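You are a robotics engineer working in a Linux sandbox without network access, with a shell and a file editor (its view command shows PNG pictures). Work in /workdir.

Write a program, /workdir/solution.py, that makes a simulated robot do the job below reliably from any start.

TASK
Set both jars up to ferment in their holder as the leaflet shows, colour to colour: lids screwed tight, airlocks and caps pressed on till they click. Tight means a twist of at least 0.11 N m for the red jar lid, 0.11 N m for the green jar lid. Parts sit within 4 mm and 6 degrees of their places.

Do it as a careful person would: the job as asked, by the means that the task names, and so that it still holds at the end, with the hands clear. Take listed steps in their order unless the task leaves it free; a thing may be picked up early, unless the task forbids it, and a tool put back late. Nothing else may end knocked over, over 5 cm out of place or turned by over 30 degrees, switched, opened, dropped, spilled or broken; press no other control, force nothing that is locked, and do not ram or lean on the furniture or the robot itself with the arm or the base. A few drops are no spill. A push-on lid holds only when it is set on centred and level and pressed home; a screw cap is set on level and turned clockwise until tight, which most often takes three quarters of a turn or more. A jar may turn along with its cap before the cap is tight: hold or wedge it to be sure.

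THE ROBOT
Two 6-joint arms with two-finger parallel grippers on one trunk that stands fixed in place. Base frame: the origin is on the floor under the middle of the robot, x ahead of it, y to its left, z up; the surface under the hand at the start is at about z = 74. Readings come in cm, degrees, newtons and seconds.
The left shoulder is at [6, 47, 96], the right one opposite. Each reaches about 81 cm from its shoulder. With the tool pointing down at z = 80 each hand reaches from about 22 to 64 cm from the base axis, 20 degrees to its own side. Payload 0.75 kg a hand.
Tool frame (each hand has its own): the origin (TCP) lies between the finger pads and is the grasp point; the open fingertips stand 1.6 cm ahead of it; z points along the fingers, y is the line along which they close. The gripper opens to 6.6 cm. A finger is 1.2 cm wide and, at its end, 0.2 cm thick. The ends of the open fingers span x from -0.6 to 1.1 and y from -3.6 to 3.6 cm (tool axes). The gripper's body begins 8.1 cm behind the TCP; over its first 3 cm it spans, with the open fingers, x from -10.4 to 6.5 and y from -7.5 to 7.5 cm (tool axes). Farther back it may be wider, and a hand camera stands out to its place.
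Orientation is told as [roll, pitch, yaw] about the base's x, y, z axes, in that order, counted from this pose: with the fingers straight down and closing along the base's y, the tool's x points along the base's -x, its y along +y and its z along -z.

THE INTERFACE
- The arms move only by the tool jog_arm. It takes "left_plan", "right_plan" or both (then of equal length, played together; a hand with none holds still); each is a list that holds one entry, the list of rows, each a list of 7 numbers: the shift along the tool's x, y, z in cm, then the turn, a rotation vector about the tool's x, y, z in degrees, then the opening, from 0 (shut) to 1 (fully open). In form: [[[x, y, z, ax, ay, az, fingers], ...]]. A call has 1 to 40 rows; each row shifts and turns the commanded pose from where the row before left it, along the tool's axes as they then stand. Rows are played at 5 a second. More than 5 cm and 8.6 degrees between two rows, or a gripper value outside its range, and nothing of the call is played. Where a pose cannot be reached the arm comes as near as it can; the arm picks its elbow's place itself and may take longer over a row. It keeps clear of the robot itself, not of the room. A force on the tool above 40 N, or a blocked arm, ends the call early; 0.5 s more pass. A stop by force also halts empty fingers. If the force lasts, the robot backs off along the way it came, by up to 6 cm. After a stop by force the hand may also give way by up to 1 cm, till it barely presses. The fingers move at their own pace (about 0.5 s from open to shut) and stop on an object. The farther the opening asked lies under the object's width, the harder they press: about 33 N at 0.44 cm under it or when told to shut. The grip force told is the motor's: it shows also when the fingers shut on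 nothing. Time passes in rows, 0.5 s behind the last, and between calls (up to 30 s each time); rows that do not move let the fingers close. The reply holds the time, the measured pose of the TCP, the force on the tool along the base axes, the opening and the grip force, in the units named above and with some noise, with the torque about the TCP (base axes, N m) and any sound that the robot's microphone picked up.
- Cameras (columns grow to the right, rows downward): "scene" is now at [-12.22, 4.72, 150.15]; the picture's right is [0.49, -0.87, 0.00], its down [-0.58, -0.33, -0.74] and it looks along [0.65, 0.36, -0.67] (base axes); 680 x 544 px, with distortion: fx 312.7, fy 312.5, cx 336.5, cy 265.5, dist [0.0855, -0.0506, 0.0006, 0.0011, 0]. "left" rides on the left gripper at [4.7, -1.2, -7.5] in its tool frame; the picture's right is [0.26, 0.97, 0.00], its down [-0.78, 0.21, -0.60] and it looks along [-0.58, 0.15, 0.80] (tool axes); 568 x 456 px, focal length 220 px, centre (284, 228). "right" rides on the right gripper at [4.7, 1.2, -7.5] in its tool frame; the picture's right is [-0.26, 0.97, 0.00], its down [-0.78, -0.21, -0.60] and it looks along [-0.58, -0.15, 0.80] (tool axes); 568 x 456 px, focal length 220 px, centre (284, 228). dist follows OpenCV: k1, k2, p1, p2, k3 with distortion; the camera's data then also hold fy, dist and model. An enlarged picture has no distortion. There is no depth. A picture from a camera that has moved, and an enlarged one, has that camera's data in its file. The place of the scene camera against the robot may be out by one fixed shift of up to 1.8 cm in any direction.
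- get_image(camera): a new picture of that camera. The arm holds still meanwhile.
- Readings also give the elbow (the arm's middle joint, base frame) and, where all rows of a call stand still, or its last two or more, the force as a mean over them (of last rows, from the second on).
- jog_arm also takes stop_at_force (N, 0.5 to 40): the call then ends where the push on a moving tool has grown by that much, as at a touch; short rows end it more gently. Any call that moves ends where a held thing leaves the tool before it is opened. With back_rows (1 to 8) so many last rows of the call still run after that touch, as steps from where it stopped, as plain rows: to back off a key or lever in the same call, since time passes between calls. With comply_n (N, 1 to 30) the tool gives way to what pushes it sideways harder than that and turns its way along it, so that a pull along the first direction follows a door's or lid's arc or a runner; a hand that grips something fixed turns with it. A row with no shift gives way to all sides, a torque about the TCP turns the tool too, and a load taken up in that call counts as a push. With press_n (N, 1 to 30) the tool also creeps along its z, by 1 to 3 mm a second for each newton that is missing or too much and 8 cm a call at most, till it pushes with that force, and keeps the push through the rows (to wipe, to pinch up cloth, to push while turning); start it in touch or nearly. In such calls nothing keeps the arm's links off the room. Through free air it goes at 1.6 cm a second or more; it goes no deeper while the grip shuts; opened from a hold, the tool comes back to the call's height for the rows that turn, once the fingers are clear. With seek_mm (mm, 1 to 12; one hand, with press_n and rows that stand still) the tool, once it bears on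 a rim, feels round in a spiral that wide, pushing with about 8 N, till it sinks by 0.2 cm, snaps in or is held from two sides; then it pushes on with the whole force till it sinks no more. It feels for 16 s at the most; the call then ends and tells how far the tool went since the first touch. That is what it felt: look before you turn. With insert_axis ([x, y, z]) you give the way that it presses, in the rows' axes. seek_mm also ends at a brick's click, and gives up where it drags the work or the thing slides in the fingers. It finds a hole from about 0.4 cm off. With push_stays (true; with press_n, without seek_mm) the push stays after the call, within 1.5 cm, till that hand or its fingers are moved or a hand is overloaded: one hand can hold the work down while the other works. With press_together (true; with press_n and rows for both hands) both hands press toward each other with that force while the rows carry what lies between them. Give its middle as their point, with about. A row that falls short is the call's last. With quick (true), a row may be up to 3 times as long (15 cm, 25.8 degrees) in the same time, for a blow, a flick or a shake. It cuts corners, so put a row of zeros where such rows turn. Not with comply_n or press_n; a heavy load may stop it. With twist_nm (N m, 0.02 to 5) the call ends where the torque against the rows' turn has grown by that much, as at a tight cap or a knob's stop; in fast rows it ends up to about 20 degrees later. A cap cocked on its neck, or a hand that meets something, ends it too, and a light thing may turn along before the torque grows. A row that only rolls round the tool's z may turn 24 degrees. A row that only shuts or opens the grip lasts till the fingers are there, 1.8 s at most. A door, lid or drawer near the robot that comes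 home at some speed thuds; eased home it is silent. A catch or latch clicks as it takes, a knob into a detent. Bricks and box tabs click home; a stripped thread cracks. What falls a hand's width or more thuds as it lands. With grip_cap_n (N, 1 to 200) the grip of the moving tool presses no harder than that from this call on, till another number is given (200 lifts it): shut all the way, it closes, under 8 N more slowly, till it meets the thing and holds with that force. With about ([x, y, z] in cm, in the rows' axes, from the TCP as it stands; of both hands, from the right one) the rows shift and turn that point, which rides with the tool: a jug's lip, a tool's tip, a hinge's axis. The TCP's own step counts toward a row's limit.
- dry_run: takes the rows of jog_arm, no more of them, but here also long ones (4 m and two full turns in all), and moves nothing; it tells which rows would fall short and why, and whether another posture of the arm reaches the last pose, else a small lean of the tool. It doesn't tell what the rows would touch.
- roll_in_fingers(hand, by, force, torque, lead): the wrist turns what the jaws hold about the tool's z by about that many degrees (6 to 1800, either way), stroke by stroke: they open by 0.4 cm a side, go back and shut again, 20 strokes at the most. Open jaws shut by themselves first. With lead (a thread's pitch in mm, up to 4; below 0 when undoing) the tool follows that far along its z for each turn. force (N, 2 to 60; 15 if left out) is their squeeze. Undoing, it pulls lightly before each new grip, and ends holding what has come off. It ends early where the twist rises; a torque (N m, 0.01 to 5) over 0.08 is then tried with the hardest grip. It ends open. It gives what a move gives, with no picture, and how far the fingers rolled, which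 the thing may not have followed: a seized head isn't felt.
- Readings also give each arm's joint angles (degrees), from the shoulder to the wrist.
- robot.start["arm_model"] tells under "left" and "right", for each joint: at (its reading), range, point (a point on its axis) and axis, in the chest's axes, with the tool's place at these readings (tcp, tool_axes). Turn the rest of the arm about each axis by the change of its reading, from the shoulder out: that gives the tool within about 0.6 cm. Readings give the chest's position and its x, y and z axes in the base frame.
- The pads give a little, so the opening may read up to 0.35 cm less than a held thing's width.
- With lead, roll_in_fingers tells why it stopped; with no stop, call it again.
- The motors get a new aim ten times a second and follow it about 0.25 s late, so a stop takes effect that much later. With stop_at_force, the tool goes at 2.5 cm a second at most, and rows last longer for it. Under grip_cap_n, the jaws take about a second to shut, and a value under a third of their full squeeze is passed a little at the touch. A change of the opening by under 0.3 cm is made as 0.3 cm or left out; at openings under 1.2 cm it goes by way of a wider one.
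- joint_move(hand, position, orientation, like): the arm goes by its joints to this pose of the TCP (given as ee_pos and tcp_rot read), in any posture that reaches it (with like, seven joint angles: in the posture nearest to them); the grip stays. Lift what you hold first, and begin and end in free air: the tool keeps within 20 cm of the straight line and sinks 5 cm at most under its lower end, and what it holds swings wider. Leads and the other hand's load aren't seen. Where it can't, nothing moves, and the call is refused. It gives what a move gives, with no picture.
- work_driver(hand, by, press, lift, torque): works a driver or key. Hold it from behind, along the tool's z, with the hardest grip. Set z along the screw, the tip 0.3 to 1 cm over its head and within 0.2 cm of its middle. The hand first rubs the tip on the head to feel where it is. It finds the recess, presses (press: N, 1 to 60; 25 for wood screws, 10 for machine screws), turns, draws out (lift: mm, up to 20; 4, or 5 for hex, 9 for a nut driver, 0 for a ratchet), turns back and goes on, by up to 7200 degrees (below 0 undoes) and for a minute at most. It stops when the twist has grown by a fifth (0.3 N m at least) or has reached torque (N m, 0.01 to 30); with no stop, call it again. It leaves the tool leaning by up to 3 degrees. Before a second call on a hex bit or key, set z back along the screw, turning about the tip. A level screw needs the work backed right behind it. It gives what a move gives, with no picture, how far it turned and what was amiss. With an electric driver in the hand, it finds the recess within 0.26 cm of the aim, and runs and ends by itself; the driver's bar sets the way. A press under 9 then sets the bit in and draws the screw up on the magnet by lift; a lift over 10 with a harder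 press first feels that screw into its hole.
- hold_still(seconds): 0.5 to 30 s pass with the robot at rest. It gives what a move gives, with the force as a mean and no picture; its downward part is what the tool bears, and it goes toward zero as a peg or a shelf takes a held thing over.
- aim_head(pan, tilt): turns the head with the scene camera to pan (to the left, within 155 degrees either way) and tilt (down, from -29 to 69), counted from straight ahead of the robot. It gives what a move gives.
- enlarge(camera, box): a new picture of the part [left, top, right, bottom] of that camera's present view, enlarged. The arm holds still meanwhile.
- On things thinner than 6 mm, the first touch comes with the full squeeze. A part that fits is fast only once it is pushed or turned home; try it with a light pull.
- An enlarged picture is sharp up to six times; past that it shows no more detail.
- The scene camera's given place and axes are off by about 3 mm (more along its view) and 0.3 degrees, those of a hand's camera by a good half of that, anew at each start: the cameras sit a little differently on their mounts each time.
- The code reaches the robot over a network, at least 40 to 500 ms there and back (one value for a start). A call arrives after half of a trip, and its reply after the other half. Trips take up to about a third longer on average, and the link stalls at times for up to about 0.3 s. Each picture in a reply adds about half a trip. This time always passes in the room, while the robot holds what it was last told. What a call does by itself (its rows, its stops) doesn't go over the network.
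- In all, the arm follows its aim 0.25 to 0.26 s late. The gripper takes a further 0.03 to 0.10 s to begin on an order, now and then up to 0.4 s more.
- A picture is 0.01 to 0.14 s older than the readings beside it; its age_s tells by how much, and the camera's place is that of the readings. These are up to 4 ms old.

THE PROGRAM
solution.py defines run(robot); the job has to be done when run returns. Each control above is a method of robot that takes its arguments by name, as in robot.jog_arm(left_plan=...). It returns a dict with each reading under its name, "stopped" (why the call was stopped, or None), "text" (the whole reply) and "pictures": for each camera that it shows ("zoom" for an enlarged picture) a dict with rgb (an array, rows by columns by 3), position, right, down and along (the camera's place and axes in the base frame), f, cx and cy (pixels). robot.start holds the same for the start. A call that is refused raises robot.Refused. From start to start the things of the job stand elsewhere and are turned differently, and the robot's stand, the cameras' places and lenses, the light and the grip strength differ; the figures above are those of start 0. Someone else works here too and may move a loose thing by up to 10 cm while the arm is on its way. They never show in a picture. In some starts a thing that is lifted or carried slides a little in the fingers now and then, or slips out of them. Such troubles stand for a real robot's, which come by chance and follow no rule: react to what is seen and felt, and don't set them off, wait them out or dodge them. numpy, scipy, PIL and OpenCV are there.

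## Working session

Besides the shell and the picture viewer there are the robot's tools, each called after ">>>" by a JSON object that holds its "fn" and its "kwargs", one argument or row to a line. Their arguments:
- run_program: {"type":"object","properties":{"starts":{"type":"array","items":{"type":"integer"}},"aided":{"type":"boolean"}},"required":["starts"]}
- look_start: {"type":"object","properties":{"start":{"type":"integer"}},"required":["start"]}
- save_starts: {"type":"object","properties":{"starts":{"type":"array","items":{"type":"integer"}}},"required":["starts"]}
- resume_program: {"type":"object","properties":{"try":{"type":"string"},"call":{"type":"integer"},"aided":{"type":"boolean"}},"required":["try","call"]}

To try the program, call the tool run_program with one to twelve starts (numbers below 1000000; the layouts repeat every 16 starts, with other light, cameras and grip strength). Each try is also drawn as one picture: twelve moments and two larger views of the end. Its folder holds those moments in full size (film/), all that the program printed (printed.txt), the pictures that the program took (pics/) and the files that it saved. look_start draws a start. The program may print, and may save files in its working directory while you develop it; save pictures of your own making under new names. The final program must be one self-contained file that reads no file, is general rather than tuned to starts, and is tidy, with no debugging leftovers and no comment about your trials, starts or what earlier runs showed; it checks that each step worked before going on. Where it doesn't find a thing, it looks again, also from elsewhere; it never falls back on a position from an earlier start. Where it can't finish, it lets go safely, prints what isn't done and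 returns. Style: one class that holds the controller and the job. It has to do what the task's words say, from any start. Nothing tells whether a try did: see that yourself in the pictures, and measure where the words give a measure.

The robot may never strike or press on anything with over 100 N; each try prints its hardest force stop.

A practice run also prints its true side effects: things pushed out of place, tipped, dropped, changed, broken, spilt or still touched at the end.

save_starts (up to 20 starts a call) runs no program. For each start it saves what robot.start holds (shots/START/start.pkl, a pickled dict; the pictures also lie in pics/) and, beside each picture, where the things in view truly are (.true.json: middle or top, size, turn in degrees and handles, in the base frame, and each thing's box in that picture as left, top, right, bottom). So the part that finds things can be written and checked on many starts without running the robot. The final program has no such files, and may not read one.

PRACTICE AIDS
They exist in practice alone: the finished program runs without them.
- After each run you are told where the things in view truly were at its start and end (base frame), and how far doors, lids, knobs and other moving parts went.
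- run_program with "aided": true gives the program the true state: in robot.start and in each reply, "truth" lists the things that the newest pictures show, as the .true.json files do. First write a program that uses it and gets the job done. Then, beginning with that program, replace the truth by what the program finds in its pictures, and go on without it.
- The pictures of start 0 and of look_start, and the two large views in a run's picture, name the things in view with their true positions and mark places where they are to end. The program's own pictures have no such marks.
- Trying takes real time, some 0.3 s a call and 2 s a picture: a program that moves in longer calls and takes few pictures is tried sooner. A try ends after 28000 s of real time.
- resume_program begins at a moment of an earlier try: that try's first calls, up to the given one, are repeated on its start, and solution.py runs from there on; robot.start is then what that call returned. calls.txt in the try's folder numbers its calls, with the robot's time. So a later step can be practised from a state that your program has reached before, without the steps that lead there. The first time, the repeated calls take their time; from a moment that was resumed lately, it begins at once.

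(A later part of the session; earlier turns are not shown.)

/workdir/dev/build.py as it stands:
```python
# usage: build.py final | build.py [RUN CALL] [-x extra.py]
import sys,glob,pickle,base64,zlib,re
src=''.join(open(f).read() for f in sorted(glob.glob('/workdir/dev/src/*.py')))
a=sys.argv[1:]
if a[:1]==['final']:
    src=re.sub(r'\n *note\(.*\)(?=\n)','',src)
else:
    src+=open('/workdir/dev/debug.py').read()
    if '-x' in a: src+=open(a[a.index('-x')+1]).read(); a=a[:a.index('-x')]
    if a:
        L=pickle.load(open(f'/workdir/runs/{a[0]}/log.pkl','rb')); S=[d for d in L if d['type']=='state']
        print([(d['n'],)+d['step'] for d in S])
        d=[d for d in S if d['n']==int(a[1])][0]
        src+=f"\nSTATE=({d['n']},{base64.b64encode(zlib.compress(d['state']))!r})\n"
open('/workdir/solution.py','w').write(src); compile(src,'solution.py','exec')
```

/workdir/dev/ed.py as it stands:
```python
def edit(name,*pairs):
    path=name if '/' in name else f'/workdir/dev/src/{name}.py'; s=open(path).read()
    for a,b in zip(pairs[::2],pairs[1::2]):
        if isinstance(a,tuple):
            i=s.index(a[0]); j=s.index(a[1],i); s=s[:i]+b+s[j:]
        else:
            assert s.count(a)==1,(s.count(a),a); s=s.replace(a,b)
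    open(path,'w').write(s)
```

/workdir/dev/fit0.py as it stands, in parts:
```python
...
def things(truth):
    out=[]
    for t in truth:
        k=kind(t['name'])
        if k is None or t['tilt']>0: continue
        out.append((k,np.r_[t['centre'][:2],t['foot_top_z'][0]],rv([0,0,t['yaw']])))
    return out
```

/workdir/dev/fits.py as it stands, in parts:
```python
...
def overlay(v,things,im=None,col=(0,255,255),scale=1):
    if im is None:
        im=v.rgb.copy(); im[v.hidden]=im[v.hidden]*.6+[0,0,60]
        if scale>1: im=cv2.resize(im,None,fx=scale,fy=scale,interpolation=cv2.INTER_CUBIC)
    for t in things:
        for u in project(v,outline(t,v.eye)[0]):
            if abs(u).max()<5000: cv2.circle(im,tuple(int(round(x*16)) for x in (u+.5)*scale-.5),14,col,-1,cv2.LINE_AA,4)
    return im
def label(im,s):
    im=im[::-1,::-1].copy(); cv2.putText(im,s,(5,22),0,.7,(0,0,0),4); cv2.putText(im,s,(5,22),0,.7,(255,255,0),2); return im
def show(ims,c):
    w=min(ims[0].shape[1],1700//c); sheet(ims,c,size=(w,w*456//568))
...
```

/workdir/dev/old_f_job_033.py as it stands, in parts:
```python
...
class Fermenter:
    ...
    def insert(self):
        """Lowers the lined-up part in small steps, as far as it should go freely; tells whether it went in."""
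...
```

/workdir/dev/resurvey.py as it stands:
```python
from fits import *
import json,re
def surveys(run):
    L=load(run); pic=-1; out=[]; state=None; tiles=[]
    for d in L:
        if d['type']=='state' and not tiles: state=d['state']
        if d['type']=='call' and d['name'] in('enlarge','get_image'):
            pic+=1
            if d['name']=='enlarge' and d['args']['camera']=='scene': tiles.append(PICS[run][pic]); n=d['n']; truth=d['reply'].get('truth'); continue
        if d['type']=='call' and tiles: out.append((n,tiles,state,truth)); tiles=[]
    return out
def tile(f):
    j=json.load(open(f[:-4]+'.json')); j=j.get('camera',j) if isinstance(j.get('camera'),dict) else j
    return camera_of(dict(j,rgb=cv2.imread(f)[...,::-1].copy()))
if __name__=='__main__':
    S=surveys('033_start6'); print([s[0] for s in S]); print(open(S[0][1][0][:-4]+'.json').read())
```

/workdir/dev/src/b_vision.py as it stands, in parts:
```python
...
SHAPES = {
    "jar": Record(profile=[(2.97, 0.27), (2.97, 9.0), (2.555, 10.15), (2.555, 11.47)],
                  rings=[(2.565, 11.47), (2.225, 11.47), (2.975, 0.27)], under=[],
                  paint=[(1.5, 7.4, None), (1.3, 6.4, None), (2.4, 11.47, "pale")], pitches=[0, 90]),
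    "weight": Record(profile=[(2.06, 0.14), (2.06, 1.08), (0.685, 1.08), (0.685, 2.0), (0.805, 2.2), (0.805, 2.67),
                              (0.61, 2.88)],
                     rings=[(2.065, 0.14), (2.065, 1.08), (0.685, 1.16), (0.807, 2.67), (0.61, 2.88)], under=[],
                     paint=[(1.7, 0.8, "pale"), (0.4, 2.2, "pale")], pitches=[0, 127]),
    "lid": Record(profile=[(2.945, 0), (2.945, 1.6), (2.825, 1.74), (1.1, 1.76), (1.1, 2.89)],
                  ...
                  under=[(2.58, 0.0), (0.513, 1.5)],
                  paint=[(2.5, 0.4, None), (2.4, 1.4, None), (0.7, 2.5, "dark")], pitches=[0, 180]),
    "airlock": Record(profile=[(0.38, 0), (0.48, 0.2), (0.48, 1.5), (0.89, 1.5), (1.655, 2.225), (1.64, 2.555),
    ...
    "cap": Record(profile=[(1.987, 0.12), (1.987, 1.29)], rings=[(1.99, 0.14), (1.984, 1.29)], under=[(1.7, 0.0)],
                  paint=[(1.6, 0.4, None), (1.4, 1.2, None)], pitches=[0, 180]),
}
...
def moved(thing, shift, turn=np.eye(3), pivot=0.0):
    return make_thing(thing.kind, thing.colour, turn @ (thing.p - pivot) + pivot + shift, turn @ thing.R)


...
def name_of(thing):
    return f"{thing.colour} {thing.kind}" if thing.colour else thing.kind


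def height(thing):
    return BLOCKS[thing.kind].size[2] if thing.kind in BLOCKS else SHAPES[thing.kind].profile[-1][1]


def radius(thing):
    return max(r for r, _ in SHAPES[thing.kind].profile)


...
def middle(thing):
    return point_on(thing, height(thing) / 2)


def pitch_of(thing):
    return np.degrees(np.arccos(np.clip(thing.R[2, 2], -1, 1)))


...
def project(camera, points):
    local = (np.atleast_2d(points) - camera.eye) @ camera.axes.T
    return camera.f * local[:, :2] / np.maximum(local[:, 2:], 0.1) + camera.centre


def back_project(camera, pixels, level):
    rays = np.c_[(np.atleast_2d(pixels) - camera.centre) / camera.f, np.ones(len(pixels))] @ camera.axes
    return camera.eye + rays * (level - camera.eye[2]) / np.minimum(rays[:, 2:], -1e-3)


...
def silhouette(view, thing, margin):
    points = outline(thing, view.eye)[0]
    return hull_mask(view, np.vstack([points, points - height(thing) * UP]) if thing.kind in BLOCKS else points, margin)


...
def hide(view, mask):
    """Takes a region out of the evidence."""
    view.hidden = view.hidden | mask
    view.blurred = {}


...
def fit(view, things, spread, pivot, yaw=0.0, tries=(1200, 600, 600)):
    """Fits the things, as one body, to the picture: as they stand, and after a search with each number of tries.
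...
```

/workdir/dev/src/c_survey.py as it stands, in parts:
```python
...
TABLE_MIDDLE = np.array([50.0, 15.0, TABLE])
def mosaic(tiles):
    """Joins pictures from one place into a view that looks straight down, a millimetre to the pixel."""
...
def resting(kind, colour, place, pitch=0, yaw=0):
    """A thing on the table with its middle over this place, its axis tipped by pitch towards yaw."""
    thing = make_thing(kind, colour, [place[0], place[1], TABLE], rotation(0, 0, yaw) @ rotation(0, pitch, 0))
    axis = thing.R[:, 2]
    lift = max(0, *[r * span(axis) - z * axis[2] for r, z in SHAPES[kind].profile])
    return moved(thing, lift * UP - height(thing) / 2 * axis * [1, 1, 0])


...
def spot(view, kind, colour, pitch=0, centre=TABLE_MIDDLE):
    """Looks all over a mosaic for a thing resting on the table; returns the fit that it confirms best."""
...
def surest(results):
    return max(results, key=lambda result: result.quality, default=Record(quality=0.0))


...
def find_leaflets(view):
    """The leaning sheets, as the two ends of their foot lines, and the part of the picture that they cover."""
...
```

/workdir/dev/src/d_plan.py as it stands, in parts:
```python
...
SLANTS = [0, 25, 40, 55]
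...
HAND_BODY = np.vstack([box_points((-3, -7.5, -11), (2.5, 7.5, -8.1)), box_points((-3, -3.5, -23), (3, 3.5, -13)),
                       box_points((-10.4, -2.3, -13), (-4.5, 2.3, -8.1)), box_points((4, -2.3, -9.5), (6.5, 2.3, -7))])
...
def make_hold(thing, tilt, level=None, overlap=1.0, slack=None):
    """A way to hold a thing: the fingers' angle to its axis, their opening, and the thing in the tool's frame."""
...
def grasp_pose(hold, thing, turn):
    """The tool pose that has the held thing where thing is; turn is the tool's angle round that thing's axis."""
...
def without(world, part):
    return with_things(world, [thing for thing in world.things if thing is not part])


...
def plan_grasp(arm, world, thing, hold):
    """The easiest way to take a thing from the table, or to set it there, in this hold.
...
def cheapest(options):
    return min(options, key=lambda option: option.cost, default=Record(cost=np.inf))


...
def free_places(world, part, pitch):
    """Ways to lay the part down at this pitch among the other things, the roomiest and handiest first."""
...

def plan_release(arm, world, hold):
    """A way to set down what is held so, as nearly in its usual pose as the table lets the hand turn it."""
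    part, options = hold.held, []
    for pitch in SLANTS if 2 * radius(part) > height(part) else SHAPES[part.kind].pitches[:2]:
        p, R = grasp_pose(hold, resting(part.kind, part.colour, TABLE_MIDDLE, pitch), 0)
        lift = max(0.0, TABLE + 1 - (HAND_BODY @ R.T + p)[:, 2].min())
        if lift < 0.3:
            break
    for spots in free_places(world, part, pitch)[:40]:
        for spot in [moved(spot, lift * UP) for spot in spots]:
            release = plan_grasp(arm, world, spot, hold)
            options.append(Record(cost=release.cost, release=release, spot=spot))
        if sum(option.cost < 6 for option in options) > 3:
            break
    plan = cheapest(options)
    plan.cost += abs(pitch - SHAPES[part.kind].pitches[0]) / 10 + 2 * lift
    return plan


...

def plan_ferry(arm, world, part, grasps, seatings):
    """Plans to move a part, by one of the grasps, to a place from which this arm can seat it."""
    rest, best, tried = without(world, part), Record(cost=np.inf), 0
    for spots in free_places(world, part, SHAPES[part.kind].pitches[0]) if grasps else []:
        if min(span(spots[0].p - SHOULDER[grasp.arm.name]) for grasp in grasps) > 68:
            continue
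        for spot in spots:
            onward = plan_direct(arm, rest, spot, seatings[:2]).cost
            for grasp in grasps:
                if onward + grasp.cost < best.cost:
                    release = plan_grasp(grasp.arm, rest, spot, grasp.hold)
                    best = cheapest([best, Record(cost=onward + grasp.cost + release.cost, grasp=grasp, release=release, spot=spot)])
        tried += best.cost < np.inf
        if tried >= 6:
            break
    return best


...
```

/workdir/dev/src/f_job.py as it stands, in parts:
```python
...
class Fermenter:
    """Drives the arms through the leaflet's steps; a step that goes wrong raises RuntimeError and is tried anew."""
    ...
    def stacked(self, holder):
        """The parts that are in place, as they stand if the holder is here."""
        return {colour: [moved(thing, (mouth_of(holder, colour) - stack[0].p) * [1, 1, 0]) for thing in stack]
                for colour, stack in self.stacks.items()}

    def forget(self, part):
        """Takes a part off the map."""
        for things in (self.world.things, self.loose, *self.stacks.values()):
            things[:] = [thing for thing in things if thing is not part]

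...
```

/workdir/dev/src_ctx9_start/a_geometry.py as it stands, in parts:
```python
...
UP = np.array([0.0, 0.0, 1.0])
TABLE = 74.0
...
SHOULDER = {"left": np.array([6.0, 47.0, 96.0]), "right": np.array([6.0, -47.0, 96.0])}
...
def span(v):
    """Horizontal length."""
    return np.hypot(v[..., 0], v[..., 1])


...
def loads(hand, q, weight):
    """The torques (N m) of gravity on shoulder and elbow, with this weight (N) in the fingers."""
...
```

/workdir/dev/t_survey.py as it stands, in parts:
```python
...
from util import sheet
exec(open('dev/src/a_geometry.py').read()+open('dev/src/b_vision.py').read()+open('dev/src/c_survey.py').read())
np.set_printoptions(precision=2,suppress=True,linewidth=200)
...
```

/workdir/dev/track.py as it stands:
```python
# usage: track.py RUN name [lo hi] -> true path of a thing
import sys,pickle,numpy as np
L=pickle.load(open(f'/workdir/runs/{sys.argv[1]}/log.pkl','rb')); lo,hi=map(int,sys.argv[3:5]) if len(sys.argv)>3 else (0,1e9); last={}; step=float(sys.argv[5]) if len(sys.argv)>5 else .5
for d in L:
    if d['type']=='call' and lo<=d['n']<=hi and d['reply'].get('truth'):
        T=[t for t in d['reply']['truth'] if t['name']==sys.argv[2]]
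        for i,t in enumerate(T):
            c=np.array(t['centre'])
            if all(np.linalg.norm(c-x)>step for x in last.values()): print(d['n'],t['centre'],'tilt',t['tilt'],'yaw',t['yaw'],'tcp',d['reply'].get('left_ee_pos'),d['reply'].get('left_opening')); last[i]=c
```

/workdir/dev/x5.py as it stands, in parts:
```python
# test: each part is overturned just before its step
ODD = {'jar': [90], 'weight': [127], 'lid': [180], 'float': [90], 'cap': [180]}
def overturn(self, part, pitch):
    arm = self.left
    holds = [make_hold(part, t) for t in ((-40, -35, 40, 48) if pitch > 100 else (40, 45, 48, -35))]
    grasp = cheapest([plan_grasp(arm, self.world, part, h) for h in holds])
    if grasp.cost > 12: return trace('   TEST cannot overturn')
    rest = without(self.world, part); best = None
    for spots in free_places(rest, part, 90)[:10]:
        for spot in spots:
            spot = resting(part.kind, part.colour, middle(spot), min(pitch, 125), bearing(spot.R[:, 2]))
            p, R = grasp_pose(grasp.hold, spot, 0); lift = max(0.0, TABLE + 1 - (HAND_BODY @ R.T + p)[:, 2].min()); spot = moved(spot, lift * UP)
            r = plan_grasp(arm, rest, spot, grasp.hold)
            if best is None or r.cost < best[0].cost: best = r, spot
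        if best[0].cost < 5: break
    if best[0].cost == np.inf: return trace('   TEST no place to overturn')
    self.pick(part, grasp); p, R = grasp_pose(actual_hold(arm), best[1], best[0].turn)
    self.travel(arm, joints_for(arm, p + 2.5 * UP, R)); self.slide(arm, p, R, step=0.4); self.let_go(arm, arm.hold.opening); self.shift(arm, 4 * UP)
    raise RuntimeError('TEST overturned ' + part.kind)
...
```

```bash
cd /workdir/dev && python3 - <<'E'
import sys; sys.path.insert(0,'/workdir/dev')
from ed import edit
edit('c_survey',
'''        shifts = back_project(view, seeds[tint][::len(seeds[tint]) * len(forms) // 120000 + 1], TABLE + at[2]) - at - centre
''','''        pixels = seeds[tint][::len(seeds[tint]) * len(forms) // 120000 + 1]
        shifts = back_project(view, pixels, TABLE + at[2]) - at - centre
        shifts = shifts[shifts[:, 0] + centre[0] < FARTHEST]
''',
'0, 0, 0, 5 * turns])','0, 0, 0, 7 * turns])',
'TABLE_MIDDLE = np.array([50.0, 15.0, TABLE])\n','TABLE_MIDDLE = np.array([50.0, 15.0, TABLE])\nFARTHEST = 82.0\n',
'def find_things(view, wanted, known):','def find_things(view, wanted, known, mirages):',
'''    On a later look the others may have fallen over, and one that shows nowhere may only be hidden.
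''','''    On a later look the others may have fallen over, and one that shows nowhere may only be hidden.
    mirages were taken for parts before, but proved from close by to be none.
''',
'''    sought = sorted(wanted, key=lambda entry: order.index(entry[0]))

    def keep(thing):
        things.append(thing)
        hide(view, silhouette(view, thing, 2))

''','''    sought, rest = sorted(wanted, key=lambda entry: order.index(entry[0])), Record(**vars(view))

    def keep(thing):
        things.append(thing)
        hide(view, silhouette(view, thing, 2))
        hide(rest, view.hidden)

    for mirage in mirages:
        hide(rest, silhouette(view, mirage, 0))
''',
'surest(spot(view, kind, colour, pitch) for pitch in SHAPES[kind].pitches[:2 if known else 1])','surest(spot(rest, kind, colour, pitch) for pitch in SHAPES[kind].pitches[:2 if later else 1])',
'''    table.things = find_things(view, wanted, known)
''','''    table.mirages = earlier.mirages if earlier else []
    table.things = find_things(view, wanted, known, table.mirages, later=earlier is not None)
''',
'def find_things(view, wanted, known, mirages):','def find_things(view, wanted, known, mirages, later):')
edit('f_job',
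'''            if result.quality < 0.5:
                self.forget(part)
                raise RuntimeError(f"the {name_of(part)} is not where it was")
            part.p,''','''            if result.quality < (0.6 if part.kind == "jar" else 0.66):
                self.forget(part)
                self.world.mirages.append(part)
                raise RuntimeError(f"the {name_of(part)} is not where it seemed to be")
            part.p,''')
E
grep -n "install lid\|TEST\|put_down\|pick lid" ../runs/040_start49/trace.txt | sed -n 1,20p; python3 track.py 040_start49 "green jar lid" 685 702 0.3;  python3 track.py 040_start50 "green jar lid" 420 440 0.3; grep -A12 "TEST overturned weight" ../runs/040_start52/trace.txt | cut -c1-150 | head -3; grep -E "TROUBLE|pose q|righting|fit weight" ../runs/040_start52/trace.txt | awk -F'[][]' '$2>460' | grep -v "fit weight.*turn.*x" | grep -E "TROUBLE|pose|righting" | head -24
```

```text
37:   [76] TROUBLE TEST overturned jar
91:[102] t279 cpu34 put_down 
182:   [186] TROUBLE TEST overturned jar
261:   [615] TROUBLE TEST overturned weight
387:[686] t1959 cpu276 install lid green
388:[686] t1959 cpu277 pick lid 
392:   [700] TROUBLE TEST overturned lid
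397:[709] t2011 cpu283 install lid green
407:[718] t2042 cpu284 pick lid 
453:[802] t2245 cpu292 put_down 
497:   [867] TROUBLE TEST overturned float
685 [62.1, 22.2, 75.4] tilt 0 yaw -3.0 tcp [58.34, 8.22, 92.5] 6.57
694 [62.1, 22.1, 78.3] tilt 0 yaw -3.0 tcp [61.51, 21.46, 78.86] 5.73
695 [40.4, 13.1, 92.1] tilt 116 yaw -50.0 tcp [39.59, 13.37, 91.83] 5.73
696 [43.7, 17.7, 86.9] tilt 124 yaw -47.0 tcp [42.63, 17.62, 86.77] 5.73
697 [43.6, 17.5, 84.4] tilt 124 yaw -46.0 tcp [42.53, 17.43, 84.26] 5.73
699 [39.2, 24.0, 75.4] tilt 0 yaw 115.0 tcp [42.53, 17.4, 84.27] 6.59
420 [28.8, 16.0, 75.4] tilt 0 yaw 165.0 tcp None None
431 [29.0, 15.9, 78.4] tilt 0 yaw 165.0 tcp [28.51, 16.37, 77.67] 5.83
432 [29.9, 10.2, 91.4] tilt 103 yaw -45.0 tcp [27.82, 10.56, 89.84] 5.83
433 [34.1, 11.2, 86.9] tilt 125 yaw -19.0 tcp [31.27, 11.19, 85.38] 5.83
434 [33.9, 11.0, 84.4] tilt 125 yaw -19.0 tcp [31.0, 11.04, 82.96] 5.83
436 [33.8, 19.0, 76.5] tilt 24 yaw 33.0 tcp [30.95, 10.97, 82.97] 6.59
437 [34.2, 18.2, 75.4] tilt 0 yaw 36.0 tcp [31.02, 10.88, 86.93] 6.59
   [460] TROUBLE TEST overturned weight
[460] t1062 cpu182 free_hands
[460] t1062 cpu182 take_stock
   [479] pose q0.94 pitch 0 [33.96 11.34 75.4 ]
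   [488] pose q0.55 pitch 127 [43.96 21.35 75.47]
   [488] righting left 114.99999995766284 cost 13.9 pitch 55 [52.   25.18 76.27]
   [492] TROUBLE the weight is not where it was
   [511] pose q0.95 pitch 0 [33.93 11.32 75.42]
   [520] pose q0.54 pitch 127 [43.89 21.33 75.47]
   [520] righting left 114.99999976412468 cost 12.0 pitch 55 [52.   25.18 76.27]
   [524] TROUBLE the weight is not where it was
   [543] pose q0.94 pitch 0 [33.95 11.33 75.41]
   [552] pose q0.55 pitch 127 [39.32 19.38 75.37]
   [552] TROUBLE neither hand can set the weight upright
   [570] pose q0.94 pitch 0 [33.96 11.34 75.4 ]
   [579] pose q0.55 pitch 127 [43.98 21.35 75.47]
   [579] righting left 114.9999999840068 cost 13.4 pitch 55 [52.   25.18 76.27]
   [583] TROUBLE the weight is not where it was
   [602] pose q0.94 pitch 0 [33.96 11.31 75.4 ]
   [611] pose q0.54 pitch 127 [43.97 21.33 75.47]
   [611] righting left 114.99999992357884 cost 13.8 pitch 55 [52.   25.18 76.27]
   [615] TROUBLE the weight is not where it was
   [634] pose q0.94 pitch 0 [33.93 11.33 75.4 ]
   [643] pose q0.54 pitch 127 [43.99 21.35 75.46]
   [643] righting left 114.999999837333 cost 13.6 pitch 55 [52.   25.18 76.27]
   [647] TROUBLE the weight is not where it was
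   [666] pose q0.94 pitch 0 [33.92 11.32 75.4 ]
```

```bash
cd /workdir/dev && python3 - <<'E'
import sys; sys.path.insert(0,'/workdir/dev')
from ed import edit
edit('d_plan',
('def plan_release(','def plan_ferry('),
'''def release_pose(hold):
    """The pitch and the height at which to let go of what is held so, and what that costs.

    The part is to come as near to its usual pose as the table lets the hand turn it.
    """
    part = hold.held
    pitches = SLANTS if 2 * radius(part) > height(part) else SHAPES[part.kind].pitches[:2]
    for pitch in pitches:
        p, R = grasp_pose(hold, resting(part.kind, part.colour, TABLE_MIDDLE, pitch), 0)
        lift = max(0.0, TABLE + 1 - (HAND_BODY @ R.T + p)[:, 2].min())
        if lift < 0.3:
            break
    return Record(pitch=pitch, lift=lift, cost=(pitch - pitches[0]) / 10 + 2 * lift)


def plan_release(arm, world, hold):
    """A way to set down what is held so, and the spot for it."""
    pose, options = release_pose(hold), []
    for spots in free_places(world, hold.held, pose.pitch)[:40]:
        for spot in [moved(spot, pose.lift * UP) for spot in spots]:
            release = plan_grasp(arm, world, spot, hold)
            options.append(Record(cost=release.cost + pose.cost, release=release, spot=spot))
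        if sum(option.release.cost < 6 for option in options) > 3:
            break
    return cheapest(options)


def plan_righting(arms, world, part):
    """Plans to take a fallen part in a hold in which it can be set down upright, or more nearly so."""
    tilts = round(pitch_of(part)) - np.array([12, 22, 30, 36, 42, 48])
    holds = [make_hold(part, side * tilt) for side in (1, -1) for tilt in tilts]
    grasps = [plan_grasp(arm, world, part, hold) for arm in arms.values() for hold in holds]
    rest, plans = without(world, part), []
    for grasp in sorted(grasps, key=lambda grasp: grasp.cost + release_pose(grasp.hold).cost)[:4]:
        if grasp.cost < np.inf:
            plans.append(plan_release(grasp.arm, rest, grasp.hold))
            plans[-1].grasp = grasp
            plans[-1].cost += grasp.cost
    return cheapest(plans)


''')
edit('/workdir/dev/x5.py','((-40, -35, 40, 48) if pitch > 100','((-42, -38, -33) if pitch > 100')
E
cd .. && python3 dev/build.py -x dev/x5.py && echo ok
```

```text
ok
```

>>> {"fn": "run_program", "kwargs": {
  "starts": [49,50,52],
  "aided": true
}}

```text
start 49: the program ran to its end; ended at 2252 s after 1033 calls; force stops 0; side effects: none; picture: runs/041_start49/film.png
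truly, at the start (base frame, cm): jar holder middle [55.6, 6.2, 75.5], turned 3.0 degrees; beet jar middle [60.5, 46.4, 79.7], turned -37.0 degrees; glass weight middle [64.1, 33.9, 75.4], turned 110.0 degrees; airlock float middle [53.7, 15.5, 75.6], turned 106.0 degrees; bean jar middle [43.4, 38.8, 79.7], turned 8.0 degrees; glass weight middle [45.1, 16.3, 75.4], turned 154.0 degrees; airlock float middle [40.1, -16.4, 75.6], turned -61.0 degrees; red jar lid middle [45.2, 27.7, 75.4], turned 169.0 degrees; red airlock middle [34.2, 14.7, 75.6], turned 159.0 degrees; red airlock cap middle [56.0, -16.4, 74.6], turned -140.0 degrees; green jar lid middle [62.1, 22.2, 75.4], turned -3.0 degrees; green airlock middle [56.8, -4.6, 75.6], turned -96.0 degrees; green airlock cap middle [47.5, -6.9, 74.6], turned -36.0 degrees; drying block middle [63.0, -7.5, 75.0], turned -90.0 degrees
truly, at the end (base frame, cm): jar holder middle [55.7, 6.3, 75.5], turned 3.0 degrees; beet jar middle [50.1, 6.1, 80.5], turned 40.0 degrees; glass weight middle [61.0, 6.6, 84.4], turned 63.0 degrees; airlock float middle [50.1, 6.1, 90.8], turned -106.0 degrees; bean jar middle [61.1, 6.6, 80.5], turned 117.0 degrees; glass weight middle [50.0, 6.1, 84.4], turned -108.0 degrees; airlock float middle [61.2, 6.5, 90.8], turned -35.0 degrees; red jar lid middle [50.1, 6.1, 86.5], turned -79.0 degrees; red airlock middle [50.1, 6.1, 89.8], turned 120.0 degrees; red airlock cap middle [50.1, 6.1, 93.1], turned -100.0 degrees; green jar lid middle [61.1, 6.6, 86.5], turned 127.0 degrees; green airlock middle [61.1, 6.6, 89.8], turned 136.0 degrees; green airlock cap middle [61.1, 6.6, 93.1], turned -27.0 degrees; hub nut middle [41.5, 58.0, 74.8], turned 0.0 degrees; lock peg middle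 [41.5, 66.0, 76.1], turned -90.0 degrees; square slider middle [51.0, 56.5, 75.5], turned -96.0 degrees
Trouble: TEST overturned jar
Trouble: the green jar had fallen over
Trouble: TEST overturned jar
Trouble: the red jar had fallen over
Trouble: TEST overturned weight
Trouble: the weight had fallen over
Trouble: TEST overturned float
Trouble: TEST overturned float
Trouble: the float had fallen over
Both jars are set up.

start 50: the program ran to its end; ended at 2423 s after 1144 calls; force stops 0; side effects: none; picture: runs/041_start50/film.png
truly, at the start (base frame, cm): jar holder middle [50.3, 7.4, 75.5], turned -110.0 degrees; beet jar middle [35.9, 1.2, 79.7], turned -162.0 degrees; glass weight middle [37.5, 36.4, 75.4], turned 26.0 degrees; airlock float middle [38.2, 18.2, 75.6], turned 65.0 degrees; bean jar middle [33.6, 25.7, 79.7], turned 151.0 degrees; glass weight middle [57.6, 27.4, 75.4], turned 23.0 degrees; airlock float middle [28.5, -20.8, 75.6], turned -147.0 degrees; red jar lid middle [45.9, 28.5, 75.4], turned 69.0 degrees; red airlock middle [60.9, -19.1, 75.6], turned -115.0 degrees; red airlock cap middle [39.0, -9.0, 74.6], turned -103.0 degrees; green jar lid middle [28.8, 16.0, 75.4], turned 165.0 degrees; green airlock middle [46.5, -11.9, 75.6], turned 79.0 degrees; green airlock cap middle [26.7, 3.7, 74.6], turned 54.0 degrees; drying block middle [53.0, -17.5, 75.0], turned -90.0 degrees; square slider middle [41.0, 46.5, 75.5], turned -96.0 degrees; hub nut middle [31.5, 48.0, 74.8], turned 0.0 degrees
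truly, at the end (base frame, cm): jar holder middle [50.4, 7.4, 75.5], turned -110.0 degrees; beet jar middle [52.3, 12.5, 80.5], turned -144.0 degrees; glass weight middle [48.4, 2.2, 84.4], turned 169.0 degrees; airlock float middle [33.5, 7.5, 74.9], turned -26.0 degrees; bean jar middle [48.5, 2.3, 80.5], turned 129.0 degrees; glass weight middle [30.3, -4.8, 76.1], turned 146.0 degrees; red jar lid middle [45.9, 28.5, 75.4], turned 69.0 degrees; red airlock middle [60.9, -19.1, 75.6], turned -115.0 degrees; red airlock cap middle [39.0, -9.0, 74.6], turned -103.0 degrees; green jar lid middle [48.5, 2.3, 86.5], turned -51.0 degrees; green airlock middle [48.5, 2.3, 89.8], turned 90.0 degrees; green airlock cap middle [48.5, 2.3, 93.1], turned 127.0 degrees; lock peg middle [31.5, 56.0, 76.1], turned -90.0 degrees; hub nut middle [31.5, 48.0, 74.8], turned 0.0 degrees; square slider middle [41.0, 54.5, 75.5], turned -86.0 degrees; square slider middle [41.0, 46.5, 75.5], turned -96.0 degrees
Trouble: TEST overturned jar
Trouble: the green jar had fallen over
Trouble: TEST overturned jar
Trouble: the red jar had fallen over
Trouble: TEST overturned weight
Trouble: TEST overturned weight
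Trouble: the weight is not where it seemed to be
Trouble: the weight is not where it seemed to be
Trouble: the weight is not where it seemed to be
Trouble: no weight is to be seen
Trouble: the weight is not where it seemed to be
Trouble: the weight is not where it seemed to be
Trouble: the weight is not where it seemed to be
Trouble: TEST overturned float
Not done: weight (red), lid (red), airlock (red), float (red), cap (red)

start 52: the program ran to its end; ended at 1940 s after 1013 calls; force stops 0; side effects: none; picture: runs/041_start52/film.png
truly, at the start (base frame, cm): jar holder middle [50.9, 6.3, 75.5], turned -74.0 degrees; beet jar middle [38.2, 6.8, 79.7], turned 83.0 degrees; glass weight middle [29.4, 38.5, 75.4], turned -151.0 degrees; airlock float middle [26.9, 18.7, 75.6], turned 32.0 degrees; bean jar middle [55.4, 36.2, 79.7], turned 138.0 degrees; glass weight middle [37.4, 15.2, 75.4], turned -15.0 degrees; airlock float middle [33.5, -26.0, 75.6], turned 170.0 degrees; red jar lid middle [27.7, 6.1, 75.4], turned -130.0 degrees; red airlock middle [44.0, -3.4, 75.6], turned -85.0 degrees; red airlock cap middle [27.1, -4.4, 74.6], turned -97.0 degrees; green jar lid middle [43.2, 32.2, 75.4], turned -118.0 degrees; green airlock middle [35.6, -12.7, 75.6], turned 27.0 degrees; green airlock cap middle [44.8, -9.6, 74.6], turned 47.0 degrees; drying block middle [53.0, -17.5, 75.0], turned -90.0 degrees; square slider middle [41.0, 46.5, 75.5], turned -96.0 degrees; hub nut middle [31.5, 48.0, 74.8], turned 0.0 degrees
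truly, at the end (base frame, cm): jar holder middle [51.0, 6.1, 75.5], turned -75.0 degrees; beet jar middle [49.5, 11.5, 80.5], turned 14.0 degrees; glass weight middle [52.3, 0.8, 84.4], turned 86.0 degrees; airlock float middle [49.6, 11.5, 90.8], turned 142.0 degrees; bean jar middle [52.4, 0.9, 80.5], turned -23.0 degrees; glass weight middle [49.5, 11.4, 84.4], turned -69.0 degrees; red jar lid middle [49.5, 11.5, 86.5], turned 14.0 degrees; red airlock middle [49.5, 11.5, 89.8], turned 77.0 degrees; red airlock cap middle [49.5, 11.5, 93.1], turned -55.0 degrees; green jar lid middle [52.4, 0.9, 86.5], turned -48.0 degrees; green airlock middle [52.4, 0.9, 89.8], turned 143.0 degrees; green airlock cap middle [52.4, 0.9, 93.1], turned 58.0 degrees; lock peg middle [31.5, 56.0, 76.1], turned -90.0 degrees; hub nut middle [31.5, 48.0, 74.8], turned 0.0 degrees; square slider middle [41.0, 54.5, 75.5], turned -86.0 degrees; square slider middle [41.0, 46.5, 75.5], turned -96.0 degrees
Trouble: TEST overturned jar
Trouble: the green jar had fallen over
Trouble: TEST overturned jar
Trouble: the red jar had fallen over
Trouble: TEST overturned weight
Trouble: TEST overturned weight
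Trouble: the weight had fallen over
Trouble: TEST overturned float
Trouble: TEST overturned float
Trouble: the float had fallen over
Both jars are set up.
```

```bash
cd /workdir/dev && for s in 49 50 52; do echo == $s; grep -E "TEST (cannot|no place)|righting|pose q" ../runs/041_start$s/trace.txt | cut -c1-100 | tr -s ' ' | tr '\n' ';'; echo; done; python3 verify.py 041_start49 041_start52; python3 track.py 041_start50 "glass weight" 280 420 1.0 | head -30
```

```text
== 49
 [94] pose q0.76 pitch 90 [52.17 38.59 76.89]; [94] righting left 48 cost 2.1 pitch 0 [55. 39. 74.]; [128] pose q0.82 pitch 0 [55.62 40.15 79.7 ]; [203] pose q0.75 pitch 90 [52.91 38.58 76.85]; [203] righting left 48 cost 1.1 pitch 0 [55. 39. 74.]; [238] pose q0.81 pitch 0 [55.34 38.16 79.66]; [311] pose q0.95 pitch 0 [63.42 34.51 75.42]; TEST cannot overturn; [361] pose q0.92 pitch 127 [54.34 38.53 75.36]; [361] righting left 91 cost 5.3 pitch 40 [52. 36.93 75.22]; [394] pose q0.94 pitch 0 [50.89 38.2 75.36]; TEST cannot overturn; TEST cannot overturn; [731] pose q0.93 pitch 0 [ 39.22 -15.8 75.66]; [802] pose q0.86 pitch 90 [43.04 17.92 74.98]; [802] righting left -42 cost 1.0 pitch 0 [52. 39. 74.]; [835] pose q0.89 pitch 0 [52.08 38.81 75.62]; TEST cannot overturn; TEST cannot overturn;
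== 50
 [91] pose q0.80 pitch 90 [34.53 27.53 76.84]; [91] righting left 54 cost 0.9 pitch 0 [40. 9. 74.]; [125] pose q0.79 pitch 0 [40.12 8.2 79.58]; [199] pose q0.76 pitch 90 [37.87 7.84 76.79]; [199] righting left -48 cost 1.1 pitch 0 [37. 12. 74.]; [233] pose q0.79 pitch 0 [38.28 11.89 79.6 ]; [309] pose q0.90 pitch 0 [57.82 28.45 75.47]; [319] pose q0.93 pitch 0 [28.69 -6.99 75.34]; [433] pose q0.50 pitch 127 [82.54 30.45 75.46]; [489] pose q0.50 pitch 127 [82.73 29.51 75.51]; [542] pose q0.11 pitch 127 [84.43 39.26 75.51]; [656] pose q0.05 pitch 127 [84.02 37.17 75.56]; [712] pose q0.48 pitch 127 [82.68 30.57 75.56]; [768] pose q0.51 pitch 127 [82.37 30.49 75.49]; TEST cannot overturn; [966] pose q0.95 pitch 0 [ 28.23 -19.61 75.65]; TEST cannot overturn;
== 52
 [92] pose q0.77 pitch 90 [52.58 23.11 76.75]; [92] righting left 48 cost 1.2 pitch 0 [52. 24. 74.]; [126] pose q0.84 pitch 0 [51.99 23.15 79.65]; [202] pose q0.70 pitch 90 [52.05 22.81 76.79]; [202] righting left 48 cost 1.2 pitch 0 [52. 24. 74.]; [236] pose q0.83 pitch 0 [52.29 23.06 79.66]; [310] pose q0.95 pitch 0 [38.62 14.55 75.38]; [319] pose q0.95 pitch 0 [53.51 26.92 75.34]; [397] pose q0.92 pitch 127 [36.78 14.44 75.38]; [397] righting left 97 cost 7.0 pitch 55 [37.59 13.02 75.61]; [432] pose q0.95 pitch 0 [37.9 13.46 75.36]; TEST cannot overturn; TEST cannot overturn; [775] pose q0.93 pitch 0 [ 34.66 -26.58 75.66]; [863] pose q0.86 pitch 90 [33.97 9.24 74.97]; [863] righting left -42 cost 1.3 pitch 0 [46. 21. 74.]; [897] pose q0.94 pitch 0 [46.02 21.05 75.62]; TEST cannot overturn; TEST cannot overturn;
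041_start49: snaps 4 thuds 0 slid 1 lineups 15 fmax 17
041_start52: snaps 4 thuds 0 slid 1 lineups 12 fmax 19
280 [37.5, 36.4, 75.4] tilt 0 yaw 26.0 tcp None None
280 [57.6, 27.4, 75.4] tilt 0 yaw 23.0 tcp None None
284 [37.5, 36.5, 78.4] tilt 1 yaw 26.0 tcp [37.92, 36.39, 78.97] 1.33
285 [31.1, -3.8, 91.8] tilt 122 yaw -2.0 tcp [29.55, -3.32, 89.52] 1.33
286 [31.2, -4.1, 84.3] tilt 123 yaw 0.0 tcp [29.36, -3.46, 82.0] 1.33
287 [31.2, -4.0, 81.8] tilt 123 yaw -1.0 tcp [29.33, -3.4, 79.57] 1.33
289 [28.8, -8.2, 75.5] tilt 0 yaw -114.0 tcp [29.23, -3.33, 79.48] 3.53
328 [28.9, -8.2, 78.4] tilt 0 yaw -113.0 tcp [27.78, -9.36, 80.2] 1.4
329 [48.7, 2.1, 91.7] tilt 0 yaw -78.0 tcp [47.99, 0.89, 93.85] 1.4
331 [48.5, 2.1, 89.7] tilt 1 yaw -78.0 tcp [47.75, 0.91, 91.9] 1.4
337 [48.6, 2.1, 88.4] tilt 1 yaw -78.0 tcp [47.9, 0.89, 90.53] 1.4
345 [48.6, 2.2, 87.2] tilt 1 yaw -78.0 tcp [47.91, 0.95, 89.37] 1.4
350 [48.6, 2.0, 86.2] tilt 1 yaw -77.0 tcp [47.85, 0.75, 88.35] 1.4
354 [48.6, 2.0, 85.0] tilt 1 yaw -77.0 tcp [47.83, 0.72, 87.19] 1.4
370 [57.7, 27.4, 78.3] tilt 1 yaw 23.0 tcp [57.28, 27.81, 78.73] 1.37
371 [35.1, -1.2, 94.5] tilt 114 yaw 118.0 tcp [33.86, -0.84, 92.46] 1.37
372 [31.2, -4.0, 84.4] tilt 126 yaw 125.0 tcp [29.32, -3.44, 82.12] 1.37
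373 [31.3, -4.1, 82.1] tilt 125 yaw 125.0 tcp [29.4, -3.46, 79.75] 1.37
375 [30.3, -4.7, 76.0] tilt 93 yaw 145.0 tcp [29.42, -3.47, 79.75] 3.56
```

```bash
cd /workdir/dev && python3 - <<'E'
import sys; sys.path.insert(0,'/workdir/dev')
from ed import edit
edit('c_survey','''        shifts = shifts[shifts[:, 0] + centre[0] < FARTHEST]
''','''        shifts = shifts[np.minimum(*[span(centre + shifts - shoulder) for shoulder in SHOULDER.values()]) < REACH]
''','FARTHEST = 82.0\n','REACH = 75.0\n',
'SHAPES[kind].pitches[:2 if later else 1]','SHAPES[kind].pitches[:None if later else 1]')
edit('b_vision','pitches=[0, 127]','pitches=[0, 90, 127]',
'''(0.7, 2.5, "dark")], pitches=[0, 180]''','''(0.7, 2.5, "dark")], pitches=[0, 90, 180]''',
'''(1.4, 1.2, None)], pitches=[0, 180]''','''(1.4, 1.2, None)], pitches=[0, 90, 180]''')
edit('/workdir/dev/x5.py','make_hold(part, t) for t in','make_hold(part, t, None, 0.2 if part.kind in ("lid", "cap") else 1.0) for t in',
"ODD = {'jar': [90], 'weight': [127], 'lid': [180], 'float': [90], 'cap': [180]}","ODD = {'weight': [127], 'lid': [180], 'cap': [180]}")
E
cd .. && python3 dev/build.py -x dev/x5.py && echo ok
```

```text
ok
```

>>> {"fn": "run_program", "kwargs": {
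  "starts": [50,53,55],
  "aided": true
}}

```text
start 50: the program ran to its end; ended at 2339 s after 992 calls; force stops 0; side effects: ferment lid1 on the floor; picture: runs/042_start50/film.png
truly, at the start (base frame, cm): jar holder middle [50.3, 7.4, 75.5], turned -110.0 degrees; beet jar middle [35.9, 1.2, 79.7], turned -162.0 degrees; glass weight middle [37.5, 36.4, 75.4], turned 26.0 degrees; airlock float middle [38.2, 18.2, 75.6], turned 65.0 degrees; bean jar middle [33.6, 25.7, 79.7], turned 151.0 degrees; glass weight middle [57.6, 27.4, 75.4], turned 23.0 degrees; airlock float middle [28.5, -20.8, 75.6], turned -147.0 degrees; red jar lid middle [45.9, 28.5, 75.4], turned 69.0 degrees; red airlock middle [60.9, -19.1, 75.6], turned -115.0 degrees; red airlock cap middle [39.0, -9.0, 74.6], turned -103.0 degrees; green jar lid middle [28.8, 16.0, 75.4], turned 165.0 degrees; green airlock middle [46.5, -11.9, 75.6], turned 79.0 degrees; green airlock cap middle [26.7, 3.7, 74.6], turned 54.0 degrees; drying block middle [53.0, -17.5, 75.0], turned -90.0 degrees; square slider middle [41.0, 46.5, 75.5], turned -96.0 degrees; hub nut middle [31.5, 48.0, 74.8], turned 0.0 degrees
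truly, at the end (base frame, cm): 
Trouble: TEST overturned weight
Trouble: the weight is not where it seemed to be
Trouble: the weight is not where it seemed to be
Trouble: no weight is to be seen
Trouble: the weight is not where it seemed to be
Trouble: the weight is not where it seemed to be
Trouble: no weight is to be seen
Trouble: the weight is not where it seemed to be
Trouble: the weight is not where it seemed to be
Trouble: TEST overturned lid
Trouble: the green lid is not where it was
Trouble: the green lid is not between the fingers
Trouble: the green lid is not where it was
Trouble: no green lid is to be seen
Trouble: no green lid is to be seen
Trouble: no green lid is to be seen
Trouble: no green lid is to be seen
Not done: weight (red), lid (red), lid (green), airlock (red), airlock (green), float (red), float (green), cap (red), cap (green)

start 53: the program ran to its end; ended at 3129 s after 1989 calls; force stops 0; side effects: none; picture: runs/042_start53/film.png
truly, at the start (base frame, cm): jar holder middle [35.3, 17.0, 75.5], turned -7.0 degrees; beet jar middle [53.3, 27.2, 79.7], turned 179.0 degrees; glass weight middle [52.4, 13.9, 75.4], turned 3.0 degrees; airlock float middle [51.8, 8.3, 75.6], turned -146.0 degrees; bean jar middle [53.1, 45.5, 79.7], turned -140.0 degrees; glass weight middle [42.8, 29.2, 75.4], turned 43.0 degrees; airlock float middle [56.6, 2.4, 75.6], turned -66.0 degrees; red jar lid middle [33.6, 30.7, 75.4], turned 143.0 degrees; red airlock middle [40.8, -12.2, 75.6], turned -74.0 degrees; red airlock cap middle [33.3, 0.0, 74.6], turned -44.0 degrees; green jar lid middle [33.6, 45.6, 75.4], turned 73.0 degrees; green airlock middle [57.5, -6.5, 75.6], turned -102.0 degrees; green airlock cap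 middle [34.6, -12.2, 74.6], turned -85.0 degrees; drying block middle [53.0, -7.5, 75.0], turned -90.0 degrees
truly, at the end (base frame, cm): jar holder middle [35.3, 17.1, 75.5], turned -7.0 degrees; beet jar middle [29.8, 17.9, 80.5], turned 13.0 degrees; glass weight middle [29.7, 17.9, 84.4], turned -153.0 degrees; airlock float middle [40.9, 16.2, 90.8], turned -93.0 degrees; bean jar middle [40.8, 16.3, 80.5], turned -28.0 degrees; glass weight middle [40.6, 16.2, 84.4], turned 161.0 degrees; red jar lid middle [29.8, 17.9, 86.5], turned -83.0 degrees; red airlock middle [29.8, 17.9, 89.8], turned 97.0 degrees; red airlock cap middle [29.8, 17.9, 93.1], turned 51.0 degrees; green jar lid middle [40.8, 16.3, 86.5], turned 138.0 degrees; green airlock middle [40.8, 16.3, 89.8], turned 102.0 degrees; green airlock cap middle [48.5, 27.7, 74.6], turned -124.0 degrees; hub nut middle [31.5, 58.0, 74.8], turned 0.0 degrees; lock peg middle [31.5, 66.0, 76.1], turned -90.0 degrees; square slider middle [41.0, 56.5, 75.5], turned -96.0 degrees; square slider middle [41.0, 64.5, 75.5], turned -86.0 degrees
Trouble: TEST overturned weight
Trouble: TEST overturned weight
Trouble: the weight had fallen over
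Trouble: TEST overturned lid
Trouble: the green lid is not where it was
Trouble: the green lid is not where it was
Trouble: TEST overturned lid
Trouble: the red lid is not where it was
Trouble: TEST overturned cap
Trouble: the green cap does not go in
Trouble: the green cap does not go in
Trouble: the holder is not to be seen
Trouble: the holder is not to be seen
Trouble: the green cap does not go in
Trouble: the holder is not to be seen
Trouble: the green cap does not go in
Trouble: TEST overturned cap
Not done: cap (green)

start 55: the program ran to its end; ended at 1580 s after 969 calls; force stops 0; side effects: none; picture: runs/042_start55/film.png
truly, at the start (base frame, cm): jar holder middle [51.6, 16.8, 75.5], turned -169.0 degrees; beet jar middle [49.0, 31.8, 79.7], turned 171.0 degrees; glass weight middle [58.2, 30.9, 75.4], turned -4.0 degrees; airlock float middle [46.0, -5.9, 75.6], turned -87.0 degrees; bean jar middle [57.9, 44.5, 79.7], turned 29.0 degrees; glass weight middle [47.0, 41.6, 75.4], turned -146.0 degrees; airlock float middle [50.2, -12.6, 75.6], turned -169.0 degrees; red jar lid middle [38.7, 51.9, 75.4], turned 55.0 degrees; red airlock middle [37.0, 30.3, 75.6], turned -10.0 degrees; red airlock cap middle [33.8, -12.6, 74.6], turned -8.0 degrees; green jar lid middle [34.3, 38.8, 75.4], turned -39.0 degrees; green airlock middle [64.4, -8.4, 75.6], turned 74.0 degrees; green airlock cap middle [33.4, 10.8, 74.6], turned 14.0 degrees; drying block middle [58.0, -2.5, 75.0], turned -90.0 degrees
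truly, at the end (base frame, cm): jar holder middle [51.5, 16.9, 75.5], turned -169.0 degrees; beet jar middle [56.9, 18.0, 80.5], turned 17.0 degrees; glass weight middle [57.0, 18.1, 84.4], turned -146.0 degrees; airlock float middle [57.0, 18.0, 90.8], turned -63.0 degrees; bean jar middle [46.0, 15.9, 80.5], turned 155.0 degrees; glass weight middle [45.9, 15.9, 84.4], turned -140.0 degrees; airlock float middle [46.0, 15.8, 90.8], turned -137.0 degrees; red jar lid middle [56.9, 18.0, 86.5], turned -33.0 degrees; red airlock middle [56.9, 18.0, 89.8], turned 133.0 degrees; red airlock cap middle [51.8, 39.7, 76.0], turned -180.0 degrees; green jar lid middle [46.0, 15.9, 86.5], turned 138.0 degrees; green airlock middle [46.0, 15.9, 89.8], turned 161.0 degrees; green airlock cap middle [33.4, 10.8, 74.6], turned 14.0 degrees; hub nut middle [36.5, 63.0, 74.8], turned 0.0 degrees; lock peg middle [36.5, 71.0, 76.1], turned -90.0 degrees; square slider middle [46.0, 61.5, 75.5], turned -96.0 degrees
Trouble: TEST overturned weight
Trouble: the weight had fallen over
Trouble: TEST overturned lid
Trouble: the red lid is not where it was
Trouble: TEST overturned lid
Trouble: the left arm was stopped: stopped in row 37 (left hand): the held thing left the tool; the commanded pose is now the measured one
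Trouble: TEST overturned cap
Trouble: the holder is not to be seen
Trouble: the holder is not to be seen
Trouble: the holder is not to be seen
Trouble: the holder is not to be seen
Trouble: the holder is not to be seen
Trouble: the holder is not to be seen
Trouble: the holder is not to be seen
Trouble: the holder is not to be seen
Trouble: the holder is not to be seen
Trouble: the holder is not to be seen
Trouble: the holder is not to be seen
Trouble: the holder is not to be seen
Trouble: the holder is not to be seen
Trouble: the holder is not to be seen
Trouble: the holder is not to be seen
Trouble: the holder is not to be seen
Trouble: the holder is not to be seen
Trouble: the holder is not to be seen
Trouble: the holder is not to be seen
Trouble: the holder is not to be seen
Trouble: the holder is not to be seen
Trouble: the holder is not to be seen
Trouble: the holder is not to be seen
Not done: cap (red), cap (green)
```

```bash
cd /workdir/dev && for s in 50 53 55; do echo == $s; grep -E "TROUBLE|righting|pose q" ../runs/042_start$s/trace.txt | cut -c1-90 | tr -s ' ' | sed 's/TROUBLE/!/' | head -28 | tr '\n' ';'; echo; done; cat > t_holder.py <<'E'
from resurvey import *
ims=[]
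for a in sys.argv[1:]:
    run,n=a.split(':'); s=next(s for s in surveys(run) if s[0]>=int(n)); job=Record(**pickle.loads(s[2]))
    v=mosaic([tile(f) for f in s[1]]); v.eye=v.eye-job.world.sag*UP; hide(v,find_leaflets(v)[1]); h=job.world.holder
    body=[h]+[st[0] for st in Fermenter.stacked(job,h).values() if st]; r=fit(v,body,np.array([.5,.5,0,0,0,1.5]),middle(h),tries=[1200])
    print(a,s[0],'q%.2f'%r.quality,r.shift,h.p); im=overlay(v,r.things); c=np.clip(project(v,middle(h)+8*UP)[0].astype(int),[250,200],v.size-[250,200])
    ims.append(label(cv2.resize(im[c[1]-200:c[1]+200,c[0]-250:c[0]+250][::-1,::-1],(568,456)),a))
show(ims,3)
E
```

```text
== 50
 [159] ! TEST overturned weight; [178] pose q0.91 pitch 0 [57.84 28.47 75.48]; [232] pose q0.66 pitch 127 [32.36 -1.65 75.5 ]; [232] ! the weight is not where it seemed to be; [278] pose q0.24 pitch 90 [ 83.05 -30.52 76.25]; [278] ! the weight is not where it seemed to be; [336] ! no weight is to be seen; [383] pose q0.07 pitch 127 [80.83 37.98 75.44]; [383] ! the weight is not where it seemed to be; [439] pose q0.18 pitch 90 [87.38 37.03 76.31]; [439] ! the weight is not where it seemed to be; [497] ! no weight is to be seen; [543] pose q0.23 pitch 90 [ 82.47 -30.28 76.2 ]; [543] ! the weight is not where it seemed to be; [599] pose q0.29 pitch 90 [87.46 37.69 76.31]; [599] ! the weight is not where it seemed to be; [622] ! TEST overturned lid; [641] pose q0.88 pitch 180 [33.89 20.81 75.43]; [641] righting left 144 cost 19.0 pitch 55 [34.59 16.03 80.66]; [657] ! the green lid is not where it was; [676] pose q0.84 pitch 0 [36.96 19.67 75.41]; [715] ! the green lid is not between the fingers; [733] ! the green lid is not where it was; [795] ! no green lid is to be seen; [857] ! no green lid is to be seen; [919] ! no green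 lid is to be seen; [981] ! no green lid is to be seen;
== 53
 [166] ! TEST overturned weight; [185] pose q0.93 pitch 0 [52.97 13.1 75.37]; [194] pose q0.90 pitch 0 [52.33 21.5 75.35]; [250] ! TEST overturned weight; [269] pose q0.85 pitch 127 [49.1 26.88 75.37]; [269] righting left -79 cost 5.3 pitch 40 [49.46 27.8 75.22]; [284] ! the weight had fallen over; [302] pose q0.91 pitch 0 [50.66 27.79 75.36]; [359] ! TEST overturned lid; [378] pose q0.88 pitch 180 [49.03 32.94 75.4 ]; [378] righting left 138 cost 15.7 pitch 55 [49. 28.18 79.82]; [393] ! the green lid is not where it was; [411] pose q0.87 pitch 0 [48.94 30.73 75.36]; [415] ! the green lid is not where it was; [433] pose q0.85 pitch 0 [44.87 34.3 75.34]; [519] ! TEST overturned lid; [538] pose q0.88 pitch 180 [49.59 32.21 75.45]; [538] righting left 138 cost 15.7 pitch 55 [49. 28.18 79.82]; [554] ! the red lid is not where it was; [572] pose q0.83 pitch 0 [48.77 30.53 75.35]; [833] ! TEST overturned cap; [852] pose q0.93 pitch 0 [48.81 29.52 74.64]; [1094] ! the green cap does not go in; [1116] pose q0.96 pitch 0 [49.15 27.04 74.64]; [1356] ! the green cap does not go in; [1365] ! the holder is not to be seen; [1373] ! the holder is not to be seen; [1395] pose q0.95 pitch 0 [49.13 27. 74.65];
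== 55
 [159] ! TEST overturned weight; [177] pose q0.92 pitch 0 [58.33 32.46 75.34]; [230] pose q0.87 pitch 127 [50.33 39.76 75.31]; [230] righting left 91 cost 5.2 pitch 40 [52. 36.93 75.22]; [245] ! the weight had fallen over; [263] pose q0.93 pitch 0 [52.36 37.58 75.31]; [320] ! TEST overturned lid; [338] pose q0.86 pitch 180 [52.04 41.73 75.39]; [338] righting left 138 cost 16.0 pitch 55 [52. 37.18 79.82]; [354] ! the red lid is not where it was; [372] pose q0.80 pitch 0 [51.74 39.59 75.35]; [459] ! TEST overturned lid; [477] pose q0.87 pitch 180 [51.87 41.78 75.37]; [477] righting left 138 cost 16.0 pitch 55 [52. 37.18 79.82]; [487] ! the left arm was stopped: stopped in row 37 (left hand): the held thing l; [507] pose q0.79 pitch 0 [51.77 40.63 75.35]; [782] ! TEST overturned cap; [791] ! the holder is not to be seen; [799] ! the holder is not to be seen; [807] ! the holder is not to be seen; [815] ! the holder is not to be seen; [823] ! the holder is not to be seen; [831] ! the holder is not to be seen; [839] ! the holder is not to be seen; [847] ! the holder is not to be seen; [855] ! the holder is not to be seen; [863] ! the holder is not to be seen; [871] ! the holder is not to be seen;
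```

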